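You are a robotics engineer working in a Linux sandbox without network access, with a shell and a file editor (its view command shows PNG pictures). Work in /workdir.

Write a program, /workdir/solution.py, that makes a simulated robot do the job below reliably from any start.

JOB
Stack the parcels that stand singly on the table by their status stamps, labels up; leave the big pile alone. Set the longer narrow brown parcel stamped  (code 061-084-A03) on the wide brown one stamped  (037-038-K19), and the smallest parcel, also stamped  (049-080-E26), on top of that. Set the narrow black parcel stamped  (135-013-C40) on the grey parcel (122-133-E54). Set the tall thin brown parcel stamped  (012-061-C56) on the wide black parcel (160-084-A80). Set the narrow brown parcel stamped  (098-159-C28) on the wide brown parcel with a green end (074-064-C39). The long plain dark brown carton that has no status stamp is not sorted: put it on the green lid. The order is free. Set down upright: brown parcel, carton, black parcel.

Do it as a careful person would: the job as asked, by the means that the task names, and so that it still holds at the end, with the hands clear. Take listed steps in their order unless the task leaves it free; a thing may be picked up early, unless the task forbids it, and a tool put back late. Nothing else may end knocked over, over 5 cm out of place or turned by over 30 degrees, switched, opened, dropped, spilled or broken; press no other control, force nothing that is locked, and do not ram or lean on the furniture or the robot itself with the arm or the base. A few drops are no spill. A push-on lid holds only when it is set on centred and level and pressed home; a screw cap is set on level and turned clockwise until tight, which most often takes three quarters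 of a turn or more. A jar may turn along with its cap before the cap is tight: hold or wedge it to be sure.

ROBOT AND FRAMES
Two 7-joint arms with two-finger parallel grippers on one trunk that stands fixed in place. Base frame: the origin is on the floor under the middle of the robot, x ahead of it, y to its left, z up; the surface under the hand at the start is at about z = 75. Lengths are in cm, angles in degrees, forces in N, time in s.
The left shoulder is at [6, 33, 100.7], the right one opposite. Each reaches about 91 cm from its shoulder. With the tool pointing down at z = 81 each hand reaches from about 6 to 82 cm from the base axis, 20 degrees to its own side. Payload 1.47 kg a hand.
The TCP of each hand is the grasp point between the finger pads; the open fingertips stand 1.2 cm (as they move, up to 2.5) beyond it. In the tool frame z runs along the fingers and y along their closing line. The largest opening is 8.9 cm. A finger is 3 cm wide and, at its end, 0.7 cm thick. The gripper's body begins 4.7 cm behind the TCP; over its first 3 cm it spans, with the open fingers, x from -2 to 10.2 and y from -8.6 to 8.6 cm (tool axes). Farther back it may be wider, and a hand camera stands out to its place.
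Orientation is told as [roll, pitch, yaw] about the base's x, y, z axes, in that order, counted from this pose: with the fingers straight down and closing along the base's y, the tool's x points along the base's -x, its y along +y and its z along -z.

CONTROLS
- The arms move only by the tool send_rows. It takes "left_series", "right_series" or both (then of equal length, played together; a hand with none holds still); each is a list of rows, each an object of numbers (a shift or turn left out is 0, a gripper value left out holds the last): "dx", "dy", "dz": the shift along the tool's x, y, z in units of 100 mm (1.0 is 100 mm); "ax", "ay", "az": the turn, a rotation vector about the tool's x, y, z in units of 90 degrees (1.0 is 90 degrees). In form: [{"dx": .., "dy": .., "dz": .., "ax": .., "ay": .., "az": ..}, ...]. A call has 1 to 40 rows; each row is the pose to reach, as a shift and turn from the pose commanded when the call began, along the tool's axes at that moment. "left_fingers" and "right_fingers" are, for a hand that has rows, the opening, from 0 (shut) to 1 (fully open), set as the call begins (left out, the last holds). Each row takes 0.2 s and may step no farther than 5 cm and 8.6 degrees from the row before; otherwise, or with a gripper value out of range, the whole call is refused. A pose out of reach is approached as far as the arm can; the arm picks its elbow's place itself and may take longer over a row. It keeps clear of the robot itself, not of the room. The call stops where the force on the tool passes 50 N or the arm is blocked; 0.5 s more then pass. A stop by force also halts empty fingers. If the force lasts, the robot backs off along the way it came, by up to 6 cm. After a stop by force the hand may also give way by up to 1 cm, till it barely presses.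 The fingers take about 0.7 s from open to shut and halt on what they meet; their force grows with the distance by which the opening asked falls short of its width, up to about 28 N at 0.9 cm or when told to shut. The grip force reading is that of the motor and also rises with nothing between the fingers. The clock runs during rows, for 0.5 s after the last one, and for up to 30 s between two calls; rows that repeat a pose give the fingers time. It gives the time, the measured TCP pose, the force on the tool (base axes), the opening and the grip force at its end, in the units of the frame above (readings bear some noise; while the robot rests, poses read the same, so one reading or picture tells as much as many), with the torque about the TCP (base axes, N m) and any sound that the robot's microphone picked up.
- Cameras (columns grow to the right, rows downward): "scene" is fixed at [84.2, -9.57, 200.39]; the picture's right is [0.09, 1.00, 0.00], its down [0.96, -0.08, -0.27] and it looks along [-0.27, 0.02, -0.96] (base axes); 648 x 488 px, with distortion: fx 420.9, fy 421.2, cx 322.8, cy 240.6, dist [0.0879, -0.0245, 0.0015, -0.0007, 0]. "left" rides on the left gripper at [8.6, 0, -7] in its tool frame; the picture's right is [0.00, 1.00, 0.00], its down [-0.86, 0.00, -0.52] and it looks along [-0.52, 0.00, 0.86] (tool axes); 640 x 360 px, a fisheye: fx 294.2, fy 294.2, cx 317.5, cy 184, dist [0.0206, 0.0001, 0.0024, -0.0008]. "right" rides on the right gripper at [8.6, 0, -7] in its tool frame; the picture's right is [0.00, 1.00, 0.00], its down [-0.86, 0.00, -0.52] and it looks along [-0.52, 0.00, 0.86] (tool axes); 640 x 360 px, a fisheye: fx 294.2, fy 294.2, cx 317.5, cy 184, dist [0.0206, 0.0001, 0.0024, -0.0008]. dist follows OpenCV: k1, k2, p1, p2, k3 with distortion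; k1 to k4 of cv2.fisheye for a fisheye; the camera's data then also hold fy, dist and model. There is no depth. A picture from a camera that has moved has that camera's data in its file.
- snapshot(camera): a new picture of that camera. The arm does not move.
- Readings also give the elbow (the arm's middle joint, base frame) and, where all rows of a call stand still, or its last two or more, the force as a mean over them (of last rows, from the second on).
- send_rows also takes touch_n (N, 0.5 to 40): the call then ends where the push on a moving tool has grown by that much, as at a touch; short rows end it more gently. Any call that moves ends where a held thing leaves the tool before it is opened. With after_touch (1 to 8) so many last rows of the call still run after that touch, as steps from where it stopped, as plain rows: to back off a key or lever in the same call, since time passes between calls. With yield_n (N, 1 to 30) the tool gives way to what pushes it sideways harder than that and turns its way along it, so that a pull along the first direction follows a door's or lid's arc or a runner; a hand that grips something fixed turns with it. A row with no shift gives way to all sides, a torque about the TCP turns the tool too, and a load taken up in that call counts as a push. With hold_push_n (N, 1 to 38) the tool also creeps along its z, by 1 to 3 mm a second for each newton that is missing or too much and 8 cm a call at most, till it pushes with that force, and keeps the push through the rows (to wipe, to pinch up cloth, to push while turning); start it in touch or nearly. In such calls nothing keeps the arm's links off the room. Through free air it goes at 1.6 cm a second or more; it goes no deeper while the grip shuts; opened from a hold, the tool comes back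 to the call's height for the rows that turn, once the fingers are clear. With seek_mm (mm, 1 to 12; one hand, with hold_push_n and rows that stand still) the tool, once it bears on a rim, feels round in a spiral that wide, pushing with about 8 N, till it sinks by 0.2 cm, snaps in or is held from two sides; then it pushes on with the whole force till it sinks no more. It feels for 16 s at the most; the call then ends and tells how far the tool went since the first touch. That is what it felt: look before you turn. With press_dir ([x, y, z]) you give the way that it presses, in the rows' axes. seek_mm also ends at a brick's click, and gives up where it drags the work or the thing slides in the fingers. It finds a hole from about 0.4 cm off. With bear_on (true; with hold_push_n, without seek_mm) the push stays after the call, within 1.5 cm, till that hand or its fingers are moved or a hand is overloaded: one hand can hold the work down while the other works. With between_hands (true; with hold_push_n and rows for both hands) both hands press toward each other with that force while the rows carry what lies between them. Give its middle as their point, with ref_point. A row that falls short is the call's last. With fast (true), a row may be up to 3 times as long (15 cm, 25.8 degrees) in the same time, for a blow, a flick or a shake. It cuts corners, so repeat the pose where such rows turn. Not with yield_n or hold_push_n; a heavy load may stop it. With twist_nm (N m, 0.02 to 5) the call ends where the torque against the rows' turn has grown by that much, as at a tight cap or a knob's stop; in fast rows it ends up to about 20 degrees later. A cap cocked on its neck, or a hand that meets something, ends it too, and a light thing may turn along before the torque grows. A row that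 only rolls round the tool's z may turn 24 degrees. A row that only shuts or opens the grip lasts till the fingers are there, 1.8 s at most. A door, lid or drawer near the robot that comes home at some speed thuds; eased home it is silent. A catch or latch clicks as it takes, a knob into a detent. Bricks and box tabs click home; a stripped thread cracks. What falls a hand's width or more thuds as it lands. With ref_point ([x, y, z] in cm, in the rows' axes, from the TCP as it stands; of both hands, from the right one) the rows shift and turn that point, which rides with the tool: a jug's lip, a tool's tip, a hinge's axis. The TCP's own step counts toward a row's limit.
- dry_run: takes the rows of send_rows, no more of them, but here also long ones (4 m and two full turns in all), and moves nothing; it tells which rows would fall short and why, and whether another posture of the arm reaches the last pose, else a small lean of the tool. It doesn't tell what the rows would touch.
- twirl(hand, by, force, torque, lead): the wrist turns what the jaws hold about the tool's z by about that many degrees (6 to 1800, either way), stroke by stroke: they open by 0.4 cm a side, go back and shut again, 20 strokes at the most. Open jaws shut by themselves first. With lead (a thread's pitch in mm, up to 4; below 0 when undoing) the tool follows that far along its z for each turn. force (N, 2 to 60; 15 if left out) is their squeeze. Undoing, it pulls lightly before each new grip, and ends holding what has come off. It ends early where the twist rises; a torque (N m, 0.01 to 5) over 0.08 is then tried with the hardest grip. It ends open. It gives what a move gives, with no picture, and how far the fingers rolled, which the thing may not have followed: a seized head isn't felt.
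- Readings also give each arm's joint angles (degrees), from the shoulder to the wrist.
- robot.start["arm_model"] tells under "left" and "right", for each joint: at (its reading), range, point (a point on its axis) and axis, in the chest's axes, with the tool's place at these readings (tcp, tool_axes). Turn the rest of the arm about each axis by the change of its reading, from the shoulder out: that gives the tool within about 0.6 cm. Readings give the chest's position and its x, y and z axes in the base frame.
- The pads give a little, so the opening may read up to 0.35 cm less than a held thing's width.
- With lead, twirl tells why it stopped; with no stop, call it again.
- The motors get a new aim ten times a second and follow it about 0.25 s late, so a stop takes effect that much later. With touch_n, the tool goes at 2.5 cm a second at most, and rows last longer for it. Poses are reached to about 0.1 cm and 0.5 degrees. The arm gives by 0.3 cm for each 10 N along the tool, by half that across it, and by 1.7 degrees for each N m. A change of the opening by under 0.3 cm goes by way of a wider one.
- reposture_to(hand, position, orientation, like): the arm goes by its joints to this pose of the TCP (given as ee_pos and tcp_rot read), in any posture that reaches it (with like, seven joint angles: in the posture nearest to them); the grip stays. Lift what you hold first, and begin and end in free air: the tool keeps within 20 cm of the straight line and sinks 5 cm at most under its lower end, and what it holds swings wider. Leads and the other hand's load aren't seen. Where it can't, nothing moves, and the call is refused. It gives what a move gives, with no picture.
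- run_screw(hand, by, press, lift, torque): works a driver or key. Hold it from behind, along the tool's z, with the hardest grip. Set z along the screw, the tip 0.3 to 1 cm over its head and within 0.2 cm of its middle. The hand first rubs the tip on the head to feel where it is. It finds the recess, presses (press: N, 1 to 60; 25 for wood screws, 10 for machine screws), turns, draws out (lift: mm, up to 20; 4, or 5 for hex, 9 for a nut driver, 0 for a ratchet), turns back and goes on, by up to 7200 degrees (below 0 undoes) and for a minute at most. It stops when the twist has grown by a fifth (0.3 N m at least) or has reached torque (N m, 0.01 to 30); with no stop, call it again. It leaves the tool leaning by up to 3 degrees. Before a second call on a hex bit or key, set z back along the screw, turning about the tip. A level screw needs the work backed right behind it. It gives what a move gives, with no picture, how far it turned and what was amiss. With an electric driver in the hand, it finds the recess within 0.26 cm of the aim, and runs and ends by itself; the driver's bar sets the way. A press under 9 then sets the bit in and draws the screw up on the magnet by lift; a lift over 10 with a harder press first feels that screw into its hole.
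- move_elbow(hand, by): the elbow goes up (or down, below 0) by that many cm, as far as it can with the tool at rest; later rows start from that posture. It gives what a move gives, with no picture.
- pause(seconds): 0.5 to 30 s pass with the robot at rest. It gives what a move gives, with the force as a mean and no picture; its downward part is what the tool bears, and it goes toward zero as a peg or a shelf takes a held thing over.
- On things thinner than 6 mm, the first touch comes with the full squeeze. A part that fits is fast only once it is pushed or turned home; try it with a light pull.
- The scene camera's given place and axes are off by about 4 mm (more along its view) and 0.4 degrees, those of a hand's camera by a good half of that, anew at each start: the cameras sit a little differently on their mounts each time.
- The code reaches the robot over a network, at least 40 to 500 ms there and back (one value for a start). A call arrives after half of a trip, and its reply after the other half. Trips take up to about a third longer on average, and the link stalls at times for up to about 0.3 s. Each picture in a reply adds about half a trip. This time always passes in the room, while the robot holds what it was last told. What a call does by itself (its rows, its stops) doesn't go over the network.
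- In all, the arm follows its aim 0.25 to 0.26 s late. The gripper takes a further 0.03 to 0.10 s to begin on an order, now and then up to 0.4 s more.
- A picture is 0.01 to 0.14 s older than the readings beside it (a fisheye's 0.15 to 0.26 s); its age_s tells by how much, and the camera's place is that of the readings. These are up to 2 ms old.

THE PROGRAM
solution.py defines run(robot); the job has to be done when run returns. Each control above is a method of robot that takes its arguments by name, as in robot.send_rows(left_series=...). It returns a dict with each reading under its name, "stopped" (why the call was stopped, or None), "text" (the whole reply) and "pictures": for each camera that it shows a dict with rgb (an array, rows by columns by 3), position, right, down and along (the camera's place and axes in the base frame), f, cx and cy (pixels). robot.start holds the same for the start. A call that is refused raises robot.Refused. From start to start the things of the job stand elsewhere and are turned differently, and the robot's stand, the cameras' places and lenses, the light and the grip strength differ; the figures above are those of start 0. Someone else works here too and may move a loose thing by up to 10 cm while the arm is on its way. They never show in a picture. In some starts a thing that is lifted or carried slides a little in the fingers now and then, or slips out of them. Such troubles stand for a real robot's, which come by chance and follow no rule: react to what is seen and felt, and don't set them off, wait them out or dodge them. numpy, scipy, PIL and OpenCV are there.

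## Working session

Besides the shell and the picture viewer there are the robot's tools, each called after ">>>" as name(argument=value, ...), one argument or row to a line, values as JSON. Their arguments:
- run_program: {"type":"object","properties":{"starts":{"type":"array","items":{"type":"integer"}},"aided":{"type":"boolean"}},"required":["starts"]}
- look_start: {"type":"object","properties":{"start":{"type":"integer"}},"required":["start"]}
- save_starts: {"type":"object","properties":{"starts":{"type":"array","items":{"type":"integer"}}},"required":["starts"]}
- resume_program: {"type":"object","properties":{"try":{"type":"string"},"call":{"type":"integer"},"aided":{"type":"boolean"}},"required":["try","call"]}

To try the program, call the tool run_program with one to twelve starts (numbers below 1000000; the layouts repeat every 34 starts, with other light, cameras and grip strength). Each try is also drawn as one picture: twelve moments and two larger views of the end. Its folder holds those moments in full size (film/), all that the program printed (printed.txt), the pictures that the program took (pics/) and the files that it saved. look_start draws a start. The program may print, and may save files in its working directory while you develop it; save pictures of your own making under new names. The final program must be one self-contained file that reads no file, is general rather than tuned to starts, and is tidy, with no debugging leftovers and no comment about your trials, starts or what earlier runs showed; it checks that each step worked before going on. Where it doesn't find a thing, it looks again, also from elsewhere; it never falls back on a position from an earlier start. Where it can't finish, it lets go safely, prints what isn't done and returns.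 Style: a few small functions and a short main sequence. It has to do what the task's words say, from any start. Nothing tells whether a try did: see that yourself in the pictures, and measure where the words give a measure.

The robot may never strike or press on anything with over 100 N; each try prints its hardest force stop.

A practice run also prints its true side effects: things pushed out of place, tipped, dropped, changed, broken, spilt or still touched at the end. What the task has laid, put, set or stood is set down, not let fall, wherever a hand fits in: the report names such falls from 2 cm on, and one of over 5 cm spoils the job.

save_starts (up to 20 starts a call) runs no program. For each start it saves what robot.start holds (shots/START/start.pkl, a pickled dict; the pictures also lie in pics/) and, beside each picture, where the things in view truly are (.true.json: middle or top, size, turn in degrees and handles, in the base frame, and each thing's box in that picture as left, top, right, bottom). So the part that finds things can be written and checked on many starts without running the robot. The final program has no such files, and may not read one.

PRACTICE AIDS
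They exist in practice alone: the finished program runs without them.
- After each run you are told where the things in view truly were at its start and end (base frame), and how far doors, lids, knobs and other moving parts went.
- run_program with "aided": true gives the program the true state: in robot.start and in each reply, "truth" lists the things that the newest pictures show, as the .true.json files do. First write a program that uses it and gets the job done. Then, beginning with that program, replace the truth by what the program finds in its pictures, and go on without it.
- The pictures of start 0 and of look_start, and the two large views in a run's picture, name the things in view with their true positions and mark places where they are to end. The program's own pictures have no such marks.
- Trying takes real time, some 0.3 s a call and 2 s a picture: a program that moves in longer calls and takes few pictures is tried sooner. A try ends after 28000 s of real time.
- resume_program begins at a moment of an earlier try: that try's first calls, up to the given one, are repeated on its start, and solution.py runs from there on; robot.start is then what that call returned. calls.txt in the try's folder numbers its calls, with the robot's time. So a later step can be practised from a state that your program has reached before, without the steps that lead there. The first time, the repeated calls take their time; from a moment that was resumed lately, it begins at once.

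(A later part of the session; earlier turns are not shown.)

View /workdir/dev/a.png

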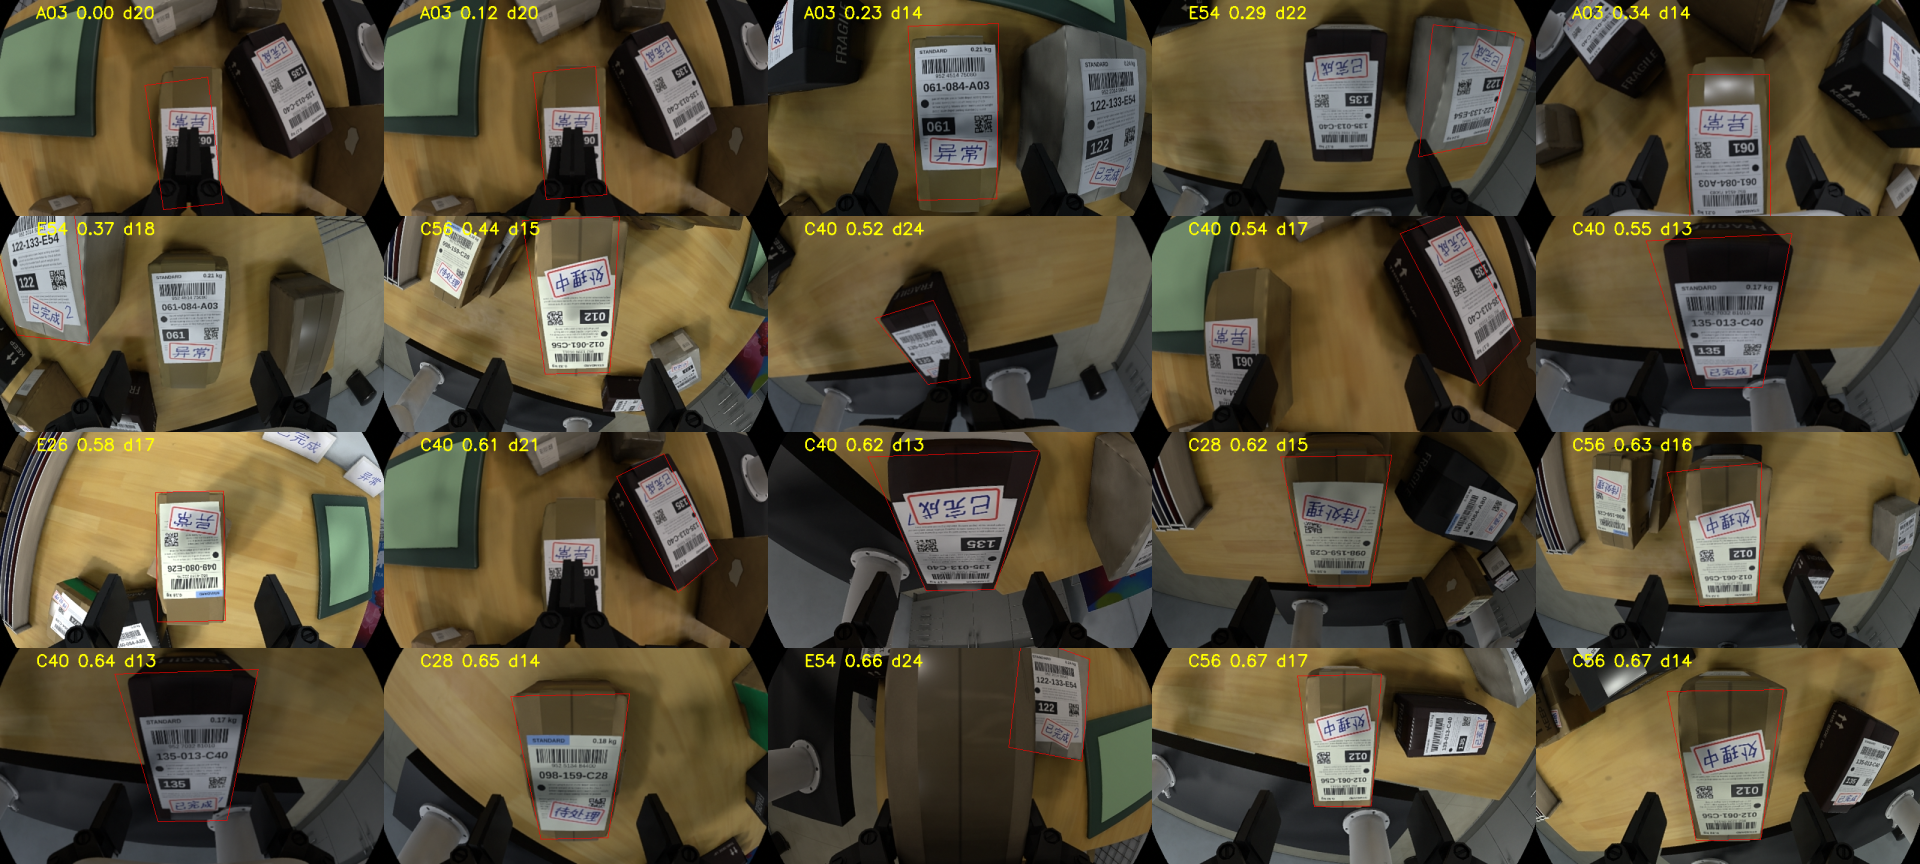

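```bash
cd /workdir; ls; ls src dev runs; cat src/a_geom.py src/b_see.py
```

```text
dev
pics
runs
shots
solution.py
src
start0
dev:
a.png
avg.pkl
avg.py
b.png
col.py
common.py
draw.py
kin.py
m0.png
m9.png
mont.py
plantest.py
routetest.py
see0.py
see1.py
see10.py
see11.py
see2.py
see3.py
see4.py
see5.py
see6.py
see7.py
see8.py
see9.py
show.sh
v1.py

runs:
002_start0
003_start0
004_start0
004_start11
004_start4
005_start4
006_start0
007_start1
007_start11
007_start13
007_start2
007_start3
007_start5
007_start6
007_start9
008_start34
008_start35
008_start36
008_start37
008_start38
008_start39
008_start40
008_start41
008_start42
008_start43
008_start44
008_start45

src:
a_geom.py
b_see.py
c_plan.py
d_move.py
e_aided.py
import functools
import itertools
from collections import namedtuple

import cv2
import numpy as np
from scipy.optimize import minimize
from scipy.spatial.transform import Rotation

TABLE = 75.0
SIZE = {'A03': (15, 7.2, 7.5), 'K19': (16.5, 10.6, 8), 'E26': (13, 6.8, 8), 'carton': (17, 7, 7.5), 'lid': (35.2, 27.2, 1.7),
        'C40': (15, 7.4, 9), 'E54': (15, 11, 9.7), 'C56': (15, 7, 14.5), 'A80': (18.5, 11, 10), 'C28': (14.5, 7.2, 7.5), 'C39': (16, 11, 8.9)}
SIZE = {k: np.array(v, float) for k, v in SIZE.items()}
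GOES_ON = {'A03': 'K19', 'E26': 'A03', 'carton': 'lid', 'C28': 'C39', 'C56': 'A80', 'C40': 'E54'}
X, Y, Z = np.eye(3)


def spin(axis, degrees):
    return cv2.Rodrigues(np.radians(degrees) * axis)[0]


def frame(position, rotation=np.eye(3)):
    pose = np.eye(4)
    pose[:3, :3], pose[:3, 3] = rotation, position
    return pose


def apply(pose, points):
    return points @ pose[:3, :3].T + pose[:3, 3]


def raised(pose, by):
    return frame(by * Z) @ pose


def bearing(vector):
    return np.degrees(np.arctan2(vector[1], vector[0]))


def wrap(degrees, period=360):
    return (degrees + period / 2) % period - period / 2


def upright(name, x, y, yaw, floor=TABLE):
    return frame([x, y, floor + SIZE[name][2] / 2], spin(Z, yaw))


def top_of(name, pose):
    return pose[2, 3] + abs(pose[2, :3]) @ SIZE[name] / 2


def distance(points, name, pose):
    """Signed distance from each point to the thing's box."""
    beyond = abs((points - pose[:3, 3]) @ pose[:3, :3]) - SIZE[name] / 2
    return np.linalg.norm(np.maximum(beyond, 0), axis=-1) + np.minimum(beyond.max(-1), 0)


def cheapest(options):
    return sorted((option for option in options if option[0] < np.inf), key=lambda option: option[0])


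WHITE, INK, BLUE, RED = (235, 235, 235), (40, 40, 40), (168, 170, 205), (215, 130, 135)
OLIVE, BROWN, TAN, BLACK, GREY = (107, 93, 56), (120, 102, 70), (145, 125, 90), (33, 30, 30), (163, 158, 145)
# Each parcel's top: code, colour, whether the label has a black tag, the stamp's number of signs,
# the label's (x, y, angle, length, width) and the stamp's (x, y, angle).
TOPS = {'A03': ('061-084-A03', OLIVE, True, 2, (1.93, -.05, 182.2, 9.69, 6.09), (-1.37, -.19, 176)),
        'K19': ('037-038-K19', TAN, True, 2, (-1.13, .29, 188.9, 11.28, 7.67), (-5.16, -.18, 156)),
        'E26': ('049-080-E26', BROWN, False, 2, (.88, -.02, 2.3, 8.99, 5.66), (3.6, -.19, -10)),
        'C40': ('135-013-C40', BLACK, True, 3, (-.13, -.02, 1.5, 9.89, 6.22), (4.38, .11, 5)),
        'E54': ('122-133-E54', GREY, True, 3, (-.03, .18, 8.7, 11.19, 7.62), (4.53, .72, -15)),
        'C56': ('012-061-C56', BROWN, True, 3, (-1.46, -.06, 2.4, 9.31, 5.82), (2.99, -.05, 14)),
        'A80': ('160-084-A80', BLACK, False, 3, (1.4, .06, 10.2, 11.27, 7.7), (4.67, .54, 2)),
        'C28': ('098-159-C28', BROWN, False, 3, (.33, .06, -1.6, 9.69, 6.06), (2.66, .42, -12)),
        'C39': ('074-064-C39', TAN, True, 3, (-.96, .34, 172.1, 11.18, 7.57), (-4.63, -2.68, 162))}
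DOTS = 20


def write(page, text, box, colour, weight):
    (width, height), _ = cv2.getTextSize(text, 0, 1, weight)
    letters = cv2.putText(np.zeros((height + 4, width, 3), np.uint8), text, (0, height), 0, 1, (255,) * 3, weight)
    left, top, right, bottom = box
    field = page[top:bottom, left:right]
    field += cv2.resize(letters, field.shape[1::-1], interpolation=cv2.INTER_AREA) / 255 * (colour - field)


def draw_label(code, tagged):
    page = np.full((200, 124, 3), WHITE, np.float32)
    page[22:44, 12:112] = page[111:139, 90:117] = 138
    page[47:53, 40:85] = 180
    page[82:102, 28:116] = page[146:162, 8:100] = 212
    cv2.circle(page, (14, 89), 6, INK, -1)
    if tagged:
        page[111:139, 8:58] = INK
        write(page, code[:3], (13, 116, 53, 136), WHITE, 5)
    else:
        page[:12, :54] = 145, 175, 220
    write(page, 'STANDARD', (5, 3, 46, 11), INK, 3)
    write(page, '0.20 kg', (84, 3, 120, 11), INK, 3)
    write(page, code, (13, 58, 111, 74), INK, 4)
    return page


def draw_stamp(signs):
    page = cv2.rectangle(np.full((44, 92, 3), WHITE, np.float32), (3, 3), (88, 40), RED, 2)
    for middle in {2: (29, 63), 3: (22, 46, 70)}[signs]:
        page[9:35, middle - 13 + signs:middle + 13 - signs] = BLUE
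    return page


def paste(top, page, x, y, angle, length, width):
    turn = spin(Z, -90 - angle)[:2, :2] * DOTS * [width / page.shape[1], length / page.shape[0]]
    shift = (np.array(top.shape[1::-1]) - 1) / 2 + [DOTS * x, -DOTS * y] - turn @ (np.array(page.shape[1::-1]) - 1) / 2
    cv2.warpAffine(page, np.c_[turn, shift], top.shape[1::-1], top, borderMode=cv2.BORDER_TRANSPARENT)


@functools.cache
def drawing(name):
    """A thing's top from above, DOTS to the cm."""
    shape = (*np.rint(DOTS * SIZE[name][1::-1]).astype(int), 3)
    if name == 'lid':
        top = np.full(shape, (55, 78, 70), np.float32)
        top[72:-72, 72:-72] = 170, 225, 175
        return top
    code, colour, tagged, signs, label, stamp = TOPS[name]
    top = np.full(shape, colour, np.float32)
    paste(top, draw_label(code, tagged), *label)
    paste(top, draw_stamp(signs), *stamp, 2.15, 4.55)
    return top


def pixels(picture, points):
    x, y, z = ((points - picture['position']) @ picture[axis] for axis in ('right', 'down', 'along'))
    k = picture['dist']
    if picture['model'] == 'fisheye':
        out = np.hypot(x, y) + 1e-9
        angle = np.arctan2(out, z)
        scale = angle * np.polyval([*k[3::-1], 1], angle ** 2) / out
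        u, v = x * scale, y * scale
    else:
        x, y = x / z, y / z
        square = x * x + y * y
        scale = np.polyval([k[4], k[1], k[0], 1], square) + 2 * (k[2] * y + k[3] * x)
        u, v = x * scale + k[3] * square, y * scale + k[2] * square
    return np.float32(picture['f'] * u + picture['cx']), np.float32(picture['fy'] * v + picture['cy'])


def grain(picture, point):
    """How many cm one pixel spans at this point."""
    return np.linalg.norm(point - picture['position']) / picture['f']


def shows(picture, points):
    """Which points lie in the picture and, in a hand's camera, off its dark rim and its fingers."""
    u, v = pixels(picture, points)
    height, width = picture['rgb'].shape[:2]
    inside = (u > 2) & (v > 2) & (u < width - 3) & (v < height - 3)
    if picture['model'] != 'fisheye':
        return inside
    aside, below = abs(u - picture['cx']) / picture['f'], (v - picture['cy']) / picture['f']
    return inside & (np.hypot(aside, below) < 1.05) & ((aside < .33) | (below < .13))


def sample(picture, image, points):
    return cv2.remap(image, *pixels(picture, points), cv2.INTER_LINEAR, borderMode=cv2.BORDER_REPLICATE)


def grid(length, width, height, step):
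    """Points of a level rectangle, laid out as a picture from above."""
    xs, ys = ((np.arange(count) - (count - 1) / 2) * step for count in (int(length / step), int(width / step)))
    return np.stack(np.broadcast_arrays(xs, -ys[:, None], height), -1)


def soften(image, sigma):
    return cv2.GaussianBlur(np.float32(image), (0, 0), sigma)


def pattern(name, step, blur):
    """Points on a thing's top and the colours that they should show."""
    length, width, height = SIZE[name]
    points = grid(length - .4, width - .2, height / 2, step)
    spots = np.float32((points[..., :2] * [1, -1] + [length / 2, width / 2]) * DOTS - .5)
    return points, cv2.remap(soften(drawing(name), blur * DOTS), spots, None, cv2.INTER_LINEAR)


def detail(patch, sigma):
    """Fine changes of brightness and, weighted more, of hue."""
    return cv2.transform(patch - soften(patch, sigma), np.float32([[1, 1, 1], [3, -3, 0], [-1.5, -1.5, 3]]) / 3)


def nudged(pose, change):
    """The pose shifted by x, y, turned about the upright, raised and tipped; a turn of 1 is 10 degrees."""
    x, y, yaw, z, roll, pitch = np.pad(change, (0, 6 - len(change)))
    return frame(pose[:3, 3] + [x, y, z], cv2.Rodrigues(np.radians([roll, pitch, yaw]) * 10)[0] @ pose[:3, :3])


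def fit_top(picture, name, pose, freedoms=3, share=.7):
    """Fits the drawing of a thing's top to the picture; gives (likeness, pose)."""
    span, scale = grain(picture, pose[:3, 3]), 3 if name == 'lid' else 1
    for blur in (.5 * scale, max(.15, .7 * span) * scale):
        points, wanted = pattern(name, 1.2 * blur, np.hypot(blur, .6 * span))
        image, bright = soften(picture['rgb'], blur / span), wanted[..., 1] > 175
        inside = shows(picture, apply(pose, points))
        near = inside & (soften(bright, .5 * scale / blur) > .1)
        if inside[bright].mean() < share:
            return 0, pose

        def excess(change):
            seen = sample(picture, image, apply(nudged(pose, change), points))
            return seen * (wanted[bright & inside].mean(0) / (seen[bright & inside].mean(0) + 1)) - wanted

        def misfit(change):
            error = detail(excess(change), 3.5)[near]
            return (error / np.sqrt(1 + (error / 25) ** 2)).ravel()

        change = np.zeros(freedoms)
        for _ in range(8):
            now = misfit(change)
            slopes = [(misfit(change + tick) - now) / (blur / 4) for tick in blur / 4 * np.eye(freedoms)]
            change -= np.clip(np.linalg.lstsq(np.transpose(slopes), now, rcond=None)[0], -.7, .7)
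        seen, pose = wanted + excess(change), nudged(pose, change)
    marks, wanted_marks = detail(seen, 3.5)[near].ravel(), detail(wanted, 3.5)[near].ravel()
    colours = np.mean(1 / (1 + ((seen - wanted)[inside] ** 2).mean(-1) / 30 ** 2))
    return (np.corrcoef(marks, wanted_marks)[0, 1] + colours) / 2, pose


def edges(patch):
    """The direction of each edge in a patch, whatever its strength."""
    slope = np.dstack(np.gradient(np.log(patch[..., 1] + 30)))
    return slope / np.hypot(np.linalg.norm(slope, axis=-1, keepdims=True), .03)


def distinct(ranked, count):
    """The first few poses that differ from those before them."""
    poses = []
    for pose in ranked:
        if len(poses) < count and all(np.linalg.norm((pose - other)[:3, 3]) > 3 or pose[:3, 0] @ other[:3, 0] < .8 for other in poses):
            poses.append(pose)
    return poses


def search_top(picture, name, middle, reach, floor):
    """Upright poses within reach of the middle at which the picture's edges run like those of the thing's top."""
    step = 1.2 if name == 'lid' else .5
    wanted, count = edges(pattern(name, step, .8 * step)[1]), int(reach / step)
    image = soften(picture['rgb'], .6 * step / grain(picture, [*middle, floor]))
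    area = grid(*(np.array(wanted.shape[1::-1]) + 2 * count + .5) * step, SIZE[name][2] / 2, step)
    shifts, peaks = grid(*[(2 * count + 1.5) * step] * 2, 0, step), []
    for yaw in range(0, 360, 10):
        pose = upright(name, *middle, yaw, floor)
        match = cv2.matchTemplate(edges(sample(picture, image, apply(pose, area))), wanted, cv2.TM_CCORR) / (wanted ** 2).sum()
        peak = (match > .35) & (match == cv2.dilate(match, np.ones((9, 9)))) & (np.linalg.norm(shifts, axis=-1) < reach)
        peaks += [(-value, pose @ frame(shift)) for value, shift in zip(match[peak], shifts[peak])]
    return distinct([pose for _, pose in cheapest(peaks)], 2 + int(reach / 10))


def tints(picture, blur):
    """How far each pixel's brightness and hue are from the carton's, with the table's wood as the measure."""
    tint = cv2.transform(np.log(soften(picture['rgb'], blur) + 4), np.float32([[1 / 3] * 3, [1, 0, -1], [1, -1, 0]]))
    wood = tint[(tint > [3.5, .55, .08]).all(-1)]
    return np.float32((tint - (np.median(wood, 0) if len(wood) else 0) + [.5, .5, .12]) / [.5, .14, .06])


@functools.cache
def ribs(name):
    """Points along the twelve edges of a thing's box, and the normals of the two faces that meet at each."""
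    half = SIZE[name] / 2
    return np.array([(half * (one + other + share * along), one, other)
                     for along, first, second in ((X, Y, Z), (Y, Z, X), (Z, X, Y)) for one in (first, -first) for other in (second, -second)
                     for share in np.linspace(-.7, .7, int(1.2 * half @ along))]).transpose(1, 0, 2)


def plain(tint):
    return np.exp(-(tint ** 2).sum(-1) / 6)


def cover(name):
    length, width, height = SIZE[name]
    return grid(length, width, height / 2, 1.7).reshape(-1, 3)


def outline_likeness(picture, tint, name, turn, middles, margin):
    """For each middle, how well the box's outline parts carton colour from other colours."""
    points, one, other = ribs(name)
    rays = ((picture['position'] - middles) @ turn)[:, None] - points
    facing, facing_other = (rays * one).sum(-1, keepdims=True), (rays * other).sum(-1, keepdims=True)
    outward = margin * (abs(facing_other) * one + abs(facing) * other) / np.hypot(facing, facing_other)
    inner, outer, top = (middles[:, None] + spots @ turn.T for spots in (points - outward, points + outward, cover(name)[None]))
    rim = (facing * facing_other < 0)[..., 0]
    step = ((sample(picture, tint, inner) - sample(picture, tint, outer)) ** 2).sum(-1)
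    parting = np.where(shows(picture, outer), step / (step + 1), .6)
    return plain(sample(picture, tint, top)).mean(1) * (rim * parting).sum(1) / rim.sum(1)


def fit_outline(picture, name, pose):
    span = grain(picture, pose[:3, 3])
    for margin in (.9, max(.25, 1.5 * span)):
        tint = tints(picture, .7 * margin / span)

        def unlike(change):
            trial = nudged(pose, change)
            return -outline_likeness(picture, tint, name, trial[:3, :3], trial[None, :3, 3], margin)[0]

        best = minimize(unlike, np.zeros(3), method='Nelder-Mead',
                        options=dict(initial_simplex=margin * np.eye(4, 3) - margin / 4, xatol=.02, fatol=1e-3))
        pose = nudged(pose, best.x)
    return -best.fun * (shows(picture, apply(pose, cover(name))).mean() > .8), pose


def search_outline(picture, name, middle, reach, floor):
    """Upright poses within reach of the middle at which the picture shows the carton's colour and outline."""
    centre = upright(name, *middle, 0, floor)[:3, 3]
    tint, shifts = tints(picture, .7 / grain(picture, centre)), grid(2 * reach, 2 * reach, 0, 1)
    tops = centre + shifts + SIZE[name] * Z / 2
    likely = soften(plain(sample(picture, tint, tops)) * shows(picture, tops), 2) > .45
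    middles, peaks = centre + shifts[likely & (np.linalg.norm(shifts, axis=-1) < reach)], []
    for yaw in range(0, 180 if len(middles) else 0, 10):
        match = outline_likeness(picture, tint, name, spin(Z, yaw), middles, 1)
        peaks += [(-match[k], frame(middles[k], spin(Z, yaw))) for k in np.argsort(-match)[:20]]
    return distinct([pose for _, pose in cheapest(peaks)], 2 + int(reach / 20))
```

```bash
cd /workdir; cat src/c_plan.py
```

```text
SHOULDER = {'left': np.array([6, 33, 100.7]), 'right': np.array([6, -33, 100.7])}
WRIST_BACK, WRIST_ASIDE = 24.7, 7.6
NEAREST, FARTHEST = 18.0, 63.9
CAMERA_AHEAD = np.diag([1., -1, -1])
FINGERS = np.array([(x, s * 5.2, z, .7) for s in (-1, 1) for x in (-.8, .8) for z in (.9, -.8, -2.5)]
                   + [(0, s * y, z, .9) for s in (-1, 1) for y, z in ((5.8, -4), (6.8, -5.4), (7.7, -6.8))])
PALM = np.array([(x, y, -5.2, .5) for x in np.linspace(-1.7, 1.7, 5) for y in np.linspace(-4.5, 4.5, 5)]
                + [(s * x, y, z, 1.1) for s in (-1, 1) for y in (-4, 0, 4) for x, z in ((1.8, -8), (2.5, -13))]
                + [(-5.2, y, z, .6) for y in (-1.2, 1.2) for z in (-9, -11.5)]
                + [(9.2, 0, -8.5, 2.2)] + [(0, 0, z, 4.5) for z in (-19, -24, -29)])
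HAND = np.vstack([FINGERS, PALM])
ENDS = [frame([0, 0, 0], spin(Z, by)) for by in (0, 180)]
Plan = namedtuple('Plan', 'cost name hand grip goal base')


def wrist(hand, tool):
    back = tool[:3, 3] - WRIST_BACK * tool[:3, 2]
    aside = SHOULDER[hand] - back
    aside -= tool[:3, 2] * (aside @ tool[:3, 2])
    return back + WRIST_ASIDE * aside / np.linalg.norm(aside)


def stretch(hand, tool):
    return np.linalg.norm(wrist(hand, tool) - SHOULDER[hand])


def azimuth(hand, tool):
    return bearing(tool[:3, 3] - WRIST_BACK * tool[:3, 2] - SHOULDER[hand])


def twist(hand, tool):
    """How far the camera's side of the hand is turned from the direction in which the arm reaches."""
    return wrap(bearing(tool[:3, 1]) + 90 - azimuth(hand, tool))


def arm_balls(hand, tool):
    joint = wrist(hand, tool)
    arm = [(*(joint + share * (SHOULDER[hand] + 8 * Z - joint)), 6.5) for share in np.linspace(0, .7, 8)]
    return np.vstack([np.c_[apply(tool, HAND[:, :3]), HAND[:, 3]], arm])


def room(balls, things):
    """The least gap between the balls (x, y, z, radius) and the things."""
    return min((distance(balls[:, :3], name, pose) - balls[:, 3]).min() for name, pose in things.items())


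def without(things, *names):
    return {name: pose for name, pose in things.items() if name not in names}


def effort(hand, tool, things, headroom=3):
    """The cost of having the tool here; infinite where it can't be."""
    spans = [stretch(hand, raised(tool, by)) for by in (0, headroom)]
    turned = abs(twist(hand, tool))
    if min(spans) < NEAREST or max(spans) > FARTHEST or turned > 165:
        return np.inf
    gap = room(arm_balls(hand, tool), things)
    if gap < .2:
        return np.inf
    return (3 * max(0, 2 - gap) ** 2 + (turned / 130) ** 3 + .5 * max(0, max(spans) - 62)
            + .04 * max(0, 28 - min(spans)) ** 2)


def grips(name):
    """Ways to hold a thing across its width, as (cost, the tool's pose in the thing's frame)."""
    length, _, height = SIZE[name]
    for lean, back in itertools.product((-22, -11, 0, 12, 24, 33, 40, 46, 52), (-3, -1.5, 0, 1.5, 3, 4, 5)):
        fitting = []
        for depth in (3.4, 2.8, 2.2, 1.7, 1.3, .9, .6):
            grip = frame([-back, 0, height / 2 - depth], spin(Y, -lean) @ CAMERA_AHEAD)
            gap = (distance(apply(grip, PALM[:, :3]), name, np.eye(4)) - PALM[:, 3]).min()
            if gap > .45 and abs(back) < length / 2 - 2 and (not fitting or depth == 1.3):
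                fitting.append(((lean / 30) ** 2 + (back / 2.2) ** 2 + (3.4 - depth) ** 2 / 4, grip))
        yield from fitting


def seats(name, hand, things):
    """Poses of a thing on its base, as (cost, pose): best in the middle and in line with it."""
    base = GOES_ON[name]
    middle, yaw = things[base][:3, 3], bearing(things[base][:3, 0])
    outward = bearing(middle - SHOULDER[hand])
    give = 3 if base == 'lid' else 1
    for heading in [yaw, yaw + 180] + [outward + by for by in range(-40, 41, 10)]:
        askew = abs(np.sin(np.radians(heading - yaw)))
        for nearer in (0, 1, 2):
            x, y, _ = middle - give * nearer * spin(Z, outward) @ X
            cost = nearer ** 2 + (askew > .01) * .3 + askew * (8 if base in GOES_ON else 2.5) / give
            yield cost, upright(name, x, y, heading, top_of(base, things[base]))


def best_goal(hand, grip, goals, things, headroom):
    """The cheapest of the goals, (cost, pose) in rising order, for a thing that is held so."""
    best, chosen = np.inf, None
    for cost, goal in goals:
        if cost >= best:
            break
        cost += effort(hand, goal @ grip, things, headroom)
        if cost < best:
            best, chosen = cost, goal
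    return best, chosen


def outline(name):
    length, width, height = SIZE[name] / 2
    return np.array([(x, y, z) for x in np.linspace(-length, length, 7) for y in (-width, 0, width)
                     for z in (-height, 0, height)])


def free_spots(name, things):
    """Poses on the bare table, among the other things but clear of them."""
    area = cv2.convexHull(np.float32([pose[:2, 3] for pose in things.values()]))
    for x, y in itertools.product(range(30, 85, 5), range(-60, 61, 5)):
        if cv2.pointPolygonTest(area, (x, y), True) > 0:
            for yaw in range(0, 180, 30):
                spot = upright(name, x, y, yaw)
                points = apply(spot, outline(name))
                if room(np.c_[points, np.zeros(len(points))], without(things, name)) > 2.5:
                    yield spot


def plans(name, things):
    """The ways to move a thing, cheapest first: onto its base, or to a spot where it can be taken better."""
    others = without(things, name)
    headroom = 11 if name in GOES_ON.values() else 3
    takes, sets, found = [], [], []
    for hand in SHOULDER:
        goals = cheapest(seats(name, hand, things))
        for cost, grip in grips(name):
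            to_set, goal = best_goal(hand, grip, goals, others, headroom)
            sets.append((cost + to_set, hand, grip))
            for end in ENDS:
                to_take = cost + effort(hand, things[name] @ end @ grip, others, 10)
                takes.append((to_take, hand, grip, end))
                if goal is not None:
                    found.append(Plan(to_take + to_set, name, hand, end @ grip, goal @ end, GOES_ON[name]))
    if min((plan.cost for plan in found), default=np.inf) > 7 and cheapest(sets):
        sets = cheapest(sets)[:5]
        onward = [(min(cost + effort(hand, spot @ end @ grip, others, 10) for cost, hand, grip in sets for end in ENDS), spot)
                  for spot in free_spots(name, things)]
        goals = cheapest((cost + np.linalg.norm((spot - things[name])[:2, 3]) / 40, spot @ end) for cost, spot in onward for end in ENDS)
        for to_take, hand, grip, end in cheapest(takes)[:8]:
            to_set, goal = best_goal(hand, grip, goals, others, 10)
            if goal is not None:
                found.append(Plan(3 + to_take + to_set, name, hand, end @ grip, goal @ end, None))
    return cheapest(found)
```

```bash
cd /workdir; cat src/d_move.py src/e_aided.py; cat dev/common.py dev/see0.py dev/see10.py dev/mont.py dev/show.sh
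```

```text
DOWN = np.diag([-1., 1, -1])
SIDE = {'left': 1, 'right': -1}
TRAVEL = 112.0
SAG = 5.5


class Setback(Exception):
    """A step did not go as planned; the hand is empty and clear."""


def between(start, end, share):
    turn = Rotation.from_matrix(start[:3, :3].T @ end[:3, :3]).as_rotvec()
    return frame(start[:3, 3] + share * (end[:3, 3] - start[:3, 3]),
                 start[:3, :3] @ Rotation.from_rotvec(share * turn).as_matrix())


def apart(one, other):
    """The distance and the angle between two poses."""
    step = np.linalg.inv(one) @ other
    return np.linalg.norm(step[:3, 3]), np.degrees(Rotation.from_matrix(step[:3, :3]).magnitude())


def as_rows(start, poses):
    steps = [np.linalg.inv(start) @ pose for pose in poses]
    return [dict(zip(('dx', 'dy', 'dz', 'ax', 'ay', 'az'),
                     map(float, [*step[:3, 3] / 10, *Rotation.from_matrix(step[:3, :3]).as_rotvec(degrees=True) / 90])))
            for step in steps]


def paced(path, step):
    """Poses along a path, at most step cm and twice that in degrees apart, starting and ending gently."""
    marks = np.cumsum([0] + [max(far / step, angle / (2 * step), 1e-6) for far, angle in map(apart, path, path[1:])])
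    count = int(np.ceil(marks[-1])) + 2
    speeds = np.minimum(1, np.minimum(np.arange(1, count + 1), np.arange(count, 0, -1)) / 2)
    places = np.interp(np.cumsum(speeds) / speeds.sum() * marks[-1], marks, np.arange(len(path)))
    return [between(path[int(k)], path[min(int(k) + 1, len(path) - 1)], k % 1) for k in places]


class Arms:
    def __init__(self, robot):
        self.robot, self.now, self.parked = robot, robot.start, set()

    def tool(self, hand):
        turn = Rotation.from_euler('xyz', self.now[hand + '_tcp_rot'], degrees=True).as_matrix()
        return frame(self.now[hand + '_ee_pos'], turn @ DOWN)

    def gap(self, hand):
        return self.now[hand + '_finger_gap']

    def follow(self, hand, *path, step=3.5, **options):
        """Moves the tool through the poses; tells whether it came to the end without a stop."""
        poses = paced([self.tool(hand), *path], step)
        self.parked.discard(hand)
        for part in np.array_split(np.array(poses), (len(poses) + 39) // 40):
            self.now = self.robot.send_rows(**{hand + '_series': as_rows(self.tool(hand), part)}, **options)
            log('follow', self, hand, part[-1])
            if self.now['stopped']:
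                return False
        return apart(self.tool(hand), path[-1])[0] < 1

    def reaches(self, hand, path):
        reply = self.robot.dry_run(**{hand + '_series': as_rows(self.tool(hand), path)})
        note('dry', reply['text'])
        return 'fall short' not in reply['text']

    def fingers(self, hand, opening):
        self.now = self.robot.send_rows(**{hand + '_series': [{}] * 4, hand + '_fingers': opening})
        log('fingers', self, hand, self.tool(hand))

    def rise(self, hand):
        """Up to the travelling height, drawing in where the arm is too stretched for that."""
        tool = self.tool(hand)
        if tool[2, 3] < TRAVEL - 1:
            self.follow(hand, *[within_reach(hand, raised(tool, by)) for by in np.linspace(0, TRAVEL - tool[2, 3], 8)[1:]])

    def swing(self, hand, tool):
        """Takes the empty hand to a pose high over the table, elbow up."""
        self.rise(hand)
        self.parked.discard(hand)
        like = [-SIDE[hand] * azimuth(hand, tool), -15, 0, 110, 0, 80, SIDE[hand] * twist(hand, tool)]
        try:
            self.now = self.robot.reposture_to(
                hand=hand, position=tool[:3, 3].tolist(), like=[float(angle) for angle in like],
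                orientation=Rotation.from_matrix(tool[:3, :3] @ DOWN).as_euler('xyz', degrees=True).tolist())
        except self.robot.Refused as e:
            print('refused', e)
            return False
        log('swing', self, hand, tool); note('   like', np.round(like))
        return apart(self.tool(hand), tool)[0] < 1

    def park(self, hand):
        """Out of the way of the other arm and of the scene camera's view."""
        for heading in (65, 35):
            turn = spin(Z, SIDE[hand] * heading)
            if hand not in self.parked and self.swing(hand, frame(SHOULDER[hand] + turn @ [27, 0, 15], turn @ CAMERA_AHEAD)):
                self.parked.add(hand)


def within_reach(hand, tool):
    inward = -spin(Z, azimuth(hand, tool)) @ X
    while stretch(hand, tool) > FARTHEST:
        tool = frame(.2 * inward) @ tool
    return tool


def gaps_beside(name, pose, things):
    """For each other thing, the level distance to this one's outline, whatever their heights."""
    points = apply(pose, outline(name))
    return np.array([distance(np.c_[points[:, :2], np.full(len(points), other[2, 3])], key, other).min() for key, other in things.items()])


def route(plan, start, things, bow, turning):
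    """A way for the load, as (cost, tool poses): low, yet clear of all things even if the load sags in the fingers."""
    others, first, last = without(things, plan.name), start @ plan.grip, plan.goal @ plan.grip
    turn = twist(plan.hand, last) - twist(plan.hand, first) + wrap(azimuth(plan.hand, last) - azimuth(plan.hand, first))
    shares, chord = np.linspace(0, 1, 21), (plan.goal - start)[:3, 3] * [1, 1, 0]
    places = start[:3, 3] + np.outer(shares, chord) + np.outer(bow * np.sin(np.pi * shares), np.cross(Z, chord))
    poses = [frame(place, spin(Z, turn * share) @ start[:3, :3]) for place, share in zip(places, np.interp(shares, turning, (0, 1)))]
    gaps = np.array([gaps_beside(plan.name, pose, others) for pose in poses])
    tops = np.array([top_of(name, pose) for name, pose in others.items()])
    floor = start[2, 3] - SIZE[plan.name][2] / 2
    lifts = np.where(gaps < 2.5, tops, TABLE).max(1) + SAG - floor
    lifts[0] = max(lifts[0], SAG)
    for k, pose in enumerate(poses):
        while room(arm_balls(plan.hand, raised(pose, lifts[k]) @ plan.grip), others) < 1:
            lifts[k] += 1
    lifts = (lifts - 2 * np.maximum(0, abs(np.subtract.outer(range(21), range(21))) - 1)).max(1)
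    tools = [raised(pose, lift) @ plan.grip for pose, lift in zip(poses, lifts)]
    spans = np.array([stretch(plan.hand, tool) for tool in tools])
    area = cv2.convexHull(np.float32([pose[:2, 3] for pose in things.values()] + [start[:2, 3]]))
    outside = np.array([max(0, -cv2.pointPolygonTest(area, place[:2], True)) for place in places])
    risks = lifts / 15 + 3 * ((gaps < 0) & (tops > TABLE + 3)).any(1) + outside ** 2 / 8
    rows = [max(far, angle / 2) for far, angle in map(apart, tools, tools[1:])]
    cost = risks[1:] @ rows + 4 * max(0, 26 - spans.min()) + 15 * max(0, spans.max() - FARTHEST)
    return cost, [within_reach(plan.hand, tool) for tool in tools]


def carry_path(plan, start, things):
    """Tool poses from the lift to over the goal, as far as possible over bare table."""
    ways = itertools.product((0, -.15, .15, -.3, .3, -.5, .5), ((0, 1), (0, .4), (.3, .7), (.6, 1)))
    return cheapest(route(plan, start, things, *way) for way in ways)[0][1]


LOG = []
def note(*a):
    LOG.append(' '.join(map(str, a)))

def log(tag, arms, hand, want):
    r = arms.now
    note('%s t%.0f %s' % (tag, r['time'], hand[0]), r[hand + '_ee_pos'], 'err %.2f %.1f' % apart(arms.tool(hand), want), 'F', r.get(hand + '_mean force', r[hand + '_wrist_force']), r[hand + '_ft_torque'],
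          'gap', r[hand + '_finger_gap'], r[hand + '_grip_force'], 'q', np.round(r[hand + '_joint angles']).astype(int).tolist(), 'elb', r[hand + '_elbow'][2], r['stopped'] or '',
          [l for l in r['text'].split('\n') if 'sound' in l or 'hear' in l])


TRUE = {}
def look(arms, things, *cameras, quiet=()):
    for camera in cameras:
        reply = arms.robot.snapshot(camera=camera) if camera != 'start' else arms.robot.start
        SHOTS.append(reply['truth'])
        for t in reply['truth']:
            for name, size in SIZE.items():
                if np.allclose(sorted(size[:2]) + [size[2]], sorted(t['size'][:2]) + [t['size'][2]], atol=.06):
                    pose = frame(t['centre'], spin(Z, t['yaw'] + 90 * (name == 'lid')))
                    if name in things and name not in quiet and (apart(pose, things[name])[0] > .4 or t['tilt'] > 1):
                        note('  CHANGED', name, np.round(things[name][:3, 3], 1), round(bearing(things[name][:3, 0])), t)
                    things[name], TRUE[name] = pose, t
SHOTS = []

def inhand(arms, things, plan, tag):
    look(arms, things, plan.hand, quiet=[plan.name])
    g = np.linalg.inv(things[plan.name]) @ arms.tool(plan.hand)
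    note('  inhand', tag, np.round(g[:3, 3] - plan.grip[:3, 3], 2), 'tilt', TRUE[plan.name]['tilt'], TRUE[plan.name]['foot_top_z'])


def shift(arms, things, plan):
    hand, name = plan.hand, plan.name
    start = things[name]
    note('PLAN', name, plan.base, hand, 'cost %.1f lean %.0f' % (plan.cost, np.degrees(np.arcsin(plan.grip[2, 0]))), np.round(plan.grip[:3, 3], 1))
    arms.park('left' if hand == 'right' else 'right')
    tool = start @ plan.grip
    if not arms.swing(hand, within_reach(hand, raised(tool, TRAVEL - tool[2, 3]))):
        return False
    arms.follow(hand, raised(tool, 11))
    look(arms, things, hand)
    if apart(things[name], start)[0] > 1:
        return True
    path = carry_path(plan, start, things)
    if not arms.reaches(hand, [tool] + path + [plan.goal @ plan.grip]):
        return False
    depth = SIZE[name][2] / 2 - plan.grip[2, 3]
    arms.follow(hand, raised(tool, depth + 3.5))
    look(arms, things, hand)
    if apart(things[name], start)[0] > 1:
        return True
    if not arms.follow(hand, tool, step=.5, touch_n=6):
        return True
    arms.fingers(hand, 0)
    ok = arms.follow(hand, path[0], step=2)
    inhand(arms, things, plan, 'lifted')
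    ok = ok and arms.follow(hand, *path[1:], step=2.5)
    inhand(arms, things, plan, 'carried')
    if ok:
        arms.follow(hand, raised(plan.goal @ plan.grip, -1.5), step=.2, touch_n=4)
    arms.fingers(hand, 1)
    arms.follow(hand, within_reach(hand, raised(arms.tool(hand), depth + 6)), step=2)
    look(arms, things, hand, quiet=[name])
    note('  RESULT', name, np.round((things[name] - plan.goal)[:3, 3], 2), TRUE[name])
    if not ok:
        arms.park(hand)
        look(arms, things, 'scene')
        print('SLIP', name, 'moved', np.round((things[name] - start)[:3, 3], 1), 'tilt', TRUE[name]['tilt'], TRUE[name]['foot_top_z'])
    return True


def done(name, things):
    base = GOES_ON[name]
    return abs(things[name][2, 3] - SIZE[name][2] / 2 - top_of(base, things[base])) < .7 and np.linalg.norm((things[name] - things[base])[:2, 3]) < (9 if base == 'lid' else 4)


def run(robot):
    import json
    arms, things = Arms(robot), {}
    look(arms, things, 'start')
    for hand in SIDE:
        arms.park(hand)
    look(arms, things, 'scene')
    for _ in range(18):
        left = [name for name in GOES_ON if not done(name, things)]
        if not left or any(TRUE[n]['tilt'] > 20 for n in left):
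            break
        for plan in plans(left[0], things)[:5]:
            if shift(arms, things, plan):
                break
    for hand in SIDE:
        arms.park(hand)
    look(arms, things, 'scene')
    open('log.txt', 'w').write('\n'.join(LOG))
    json.dump(SHOTS, open('truths.json', 'w'))
    print('left', [name for name in GOES_ON if not done(name, things)])
import json,pickle,numpy as np
SZ={'A03':(15,7.2,7.5),'K19':(16.5,10.6,8),'E26':(13,6.8,8),'carton':(17,7,7.5),'lid':(27.2,35.2,1.7),'C40':(15,7.4,9),'E54':(15,11,9.7),'C56':(15,7,14.5),'A80':(18.5,11,10),'C28':(14.5,7.2,7.5),'C39':(16,11,8.9)}
def named(things):
    o={}
    for t in things:
        for n,s in SZ.items():
            if np.allclose(s,t['size'],atol=.06): o[n]=t
    return o
def truth(s):
    o={}
    for c in ('left','right','scene'):
        o.update(named(json.load(open(f'/workdir/shots/{s}/pics/000_{c}.true.json'))['things']))
    return o
def start(s): return pickle.load(open(f'/workdir/shots/{s}/start.pkl','rb'))
import cv2
def project(cam,P):
    P=np.asarray(P,float)-cam['position']
    x,y,z=P@cam['right'],P@cam['down'],P@cam['along']
    k=cam['dist']
    if cam['model']=='fisheye':
        r=np.hypot(x,y)+1e-9; t=np.arctan2(r,z); t2=t*t
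        s=t*(1+t2*(k[0]+t2*(k[1]+t2*(k[2]+t2*k[3]))))/r
        u,v=x*s,y*s
    else:
        a,b=x/z,y/z; r2=a*a+b*b; s=1+r2*(k[0]+r2*(k[1]+r2*k[4]))
        u=a*s+2*k[2]*a*b+k[3]*(r2+2*a*a); v=b*s+k[2]*(r2+2*b*b)+2*k[3]*a*b
    return np.stack([cam['f']*u+cam['cx'],cam['fy']*v+cam['cy']],-1)
def top(cam,t,ppc=12,half=(11,8)):
    a=np.radians(t['yaw']); ex=np.array([np.cos(a),np.sin(a),0]); ey=np.array([-np.sin(a),np.cos(a),0])
    u,v=np.meshgrid(np.arange(-half[0],half[0],1/ppc)+.5/ppc,np.arange(-half[1],half[1],1/ppc)+.5/ppc)
    c=np.array([*t['centre'][:2],t['foot_top_z'][1]])
    uv=project(cam,c+u[...,None]*ex-v[...,None]*ey).astype(np.float32)
    return cv2.remap(cam['rgb'],uv[...,0],uv[...,1],cv2.INTER_CUBIC)
def load(f):
    c=json.load(open(f[:-4]+'.json')); c={k:(np.array(v) if isinstance(v,list) else v) for k,v in c.items()}; c['rgb']=cv2.imread(f)[...,::-1].copy(); return c
import glob,os
def shots(run):
    """(file, truth) of each snapshot of an aided run"""
    T=json.load(open(run+'/truths.json')); fs=sorted(glob.glob(run+'/pics/*.png'),key=lambda f:int(os.path.basename(f).split('_')[0]))
    out=[(f,named(T[0])) for f in fs[:3]]+[(f,named(t)) for f,t in zip(fs[3:],T[1:])]
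    assert len(fs)-3==len(T)-1,(run,len(fs),len(T))
    return out
import sys,time; sys.path.insert(0,'dev')
from common import *
from mont import mont
exec(open('src/a_geom.py').read()+open('src/b_see.py').read())
def tpose(n,t): return frame(t['centre'],spin(Z,t['yaw']+90*(n=='lid')))
if __name__=='__main__':
    ims=[]
    for r in sorted(glob.glob('runs/008*'))[:8]:
        f,T=shots(r)[3]; c=load(f)
        for n in list(TOPS)+['lid']:
            p=tpose(n,T[n]); g=grain(c,p[:3,3]); P,w=pattern(n,.1 if n!='lid' else .2,g*.9)
            s=sample(c,np.float32(c['rgb']),apply(p,P)); ims.append(np.clip(s*235/np.percentile(s,97),0,255).astype(np.uint8)[...,::-1])
    ims+=[pattern(n,.1 if n!='lid' else .2,.25)[1].astype(np.uint8)[...,::-1] for n in list(TOPS)+['lid']]
    cv2.imwrite('dev/a.png',mont(ims,10))
from see0 import *
D=pickle.load(open('/tmp/h0.pkl','rb'))+pickle.load(open('/tmp/h1.pkl','rb'))
e=lambda q:np.r_[q[:3,3],Rotation.from_matrix(q[:3,:3]).as_rotvec(degrees=True)]
np.set_printoptions(precision=2,suppress=True,linewidth=170)
for lo,hi in((0,12),(12,18),(18,26),(26,45),(45,70)):
  for v0,v1 in((.25,.7),(.7,1.1)):
   for steep in (1,0):
    S=[x for x in D if lo<np.linalg.norm(x[2])<=hi and v0<=x[3]<v1 and (x[2][2]/np.linalg.norm(x[2])>.6)==steep]
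    if len(S)<5: continue
    G=[x for x in S if x[4]>.7]
    if not G: print(lo,hi,v0,steep,len(S),'none good'); continue
    E=np.array([e(x[5]) for x in G]); E6=np.array([e(x[7]) for x in G])
    print(lo,hi,'vis',v0,'steep',steep,len(S),'l',np.percentile([x[4] for x in S],[2,10,50]),'err90',np.percentile(abs(E[:,[0,1,5]]),90,axis=0),'max',abs(E[:,[0,1,5]]).max(0),'6dof90',np.percentile(abs(E6),90,axis=0) if hi<27 else '')
for n in TOPS:
    G=[x for x in D if x[1]==n and x[4]>.75 and 12<np.linalg.norm(x[2])<40 and x[3]>.7 and x[2][2]/np.linalg.norm(x[2])>.7]; H=[x for x in G if x[6]]
    print(n,len(G),np.median([x[4] for x in G]).round(2),np.median([e(x[5]) for x in G],0)[[0,1,5]],len(H),np.median([e(x[7]) for x in H],0) if H else '')
import cv2, numpy as np, sys
def mont(ims, cols):
    h=max(i.shape[0] for i in ims); w=max(i.shape[1] for i in ims)
    rows=(len(ims)+cols-1)//cols
    o=np.zeros((rows*h,cols*w,3),np.uint8)
    for k,i in enumerate(ims):
        o[k//cols*h:k//cols*h+i.shape[0],k%cols*w:k%cols*w+i.shape[1]]=i
    return o
sed -e 's/stopped in row \([0-9]*\).*as much as was asked.*got/TOUCH \1/' -e 's/ \[\]$//' -e "s/'name.*'centre'//" -e "s/'size': [^]]*], //" -e 's/ elb [0-9.]*//' $1 | grep -v '   like' | cut -c1-260
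```

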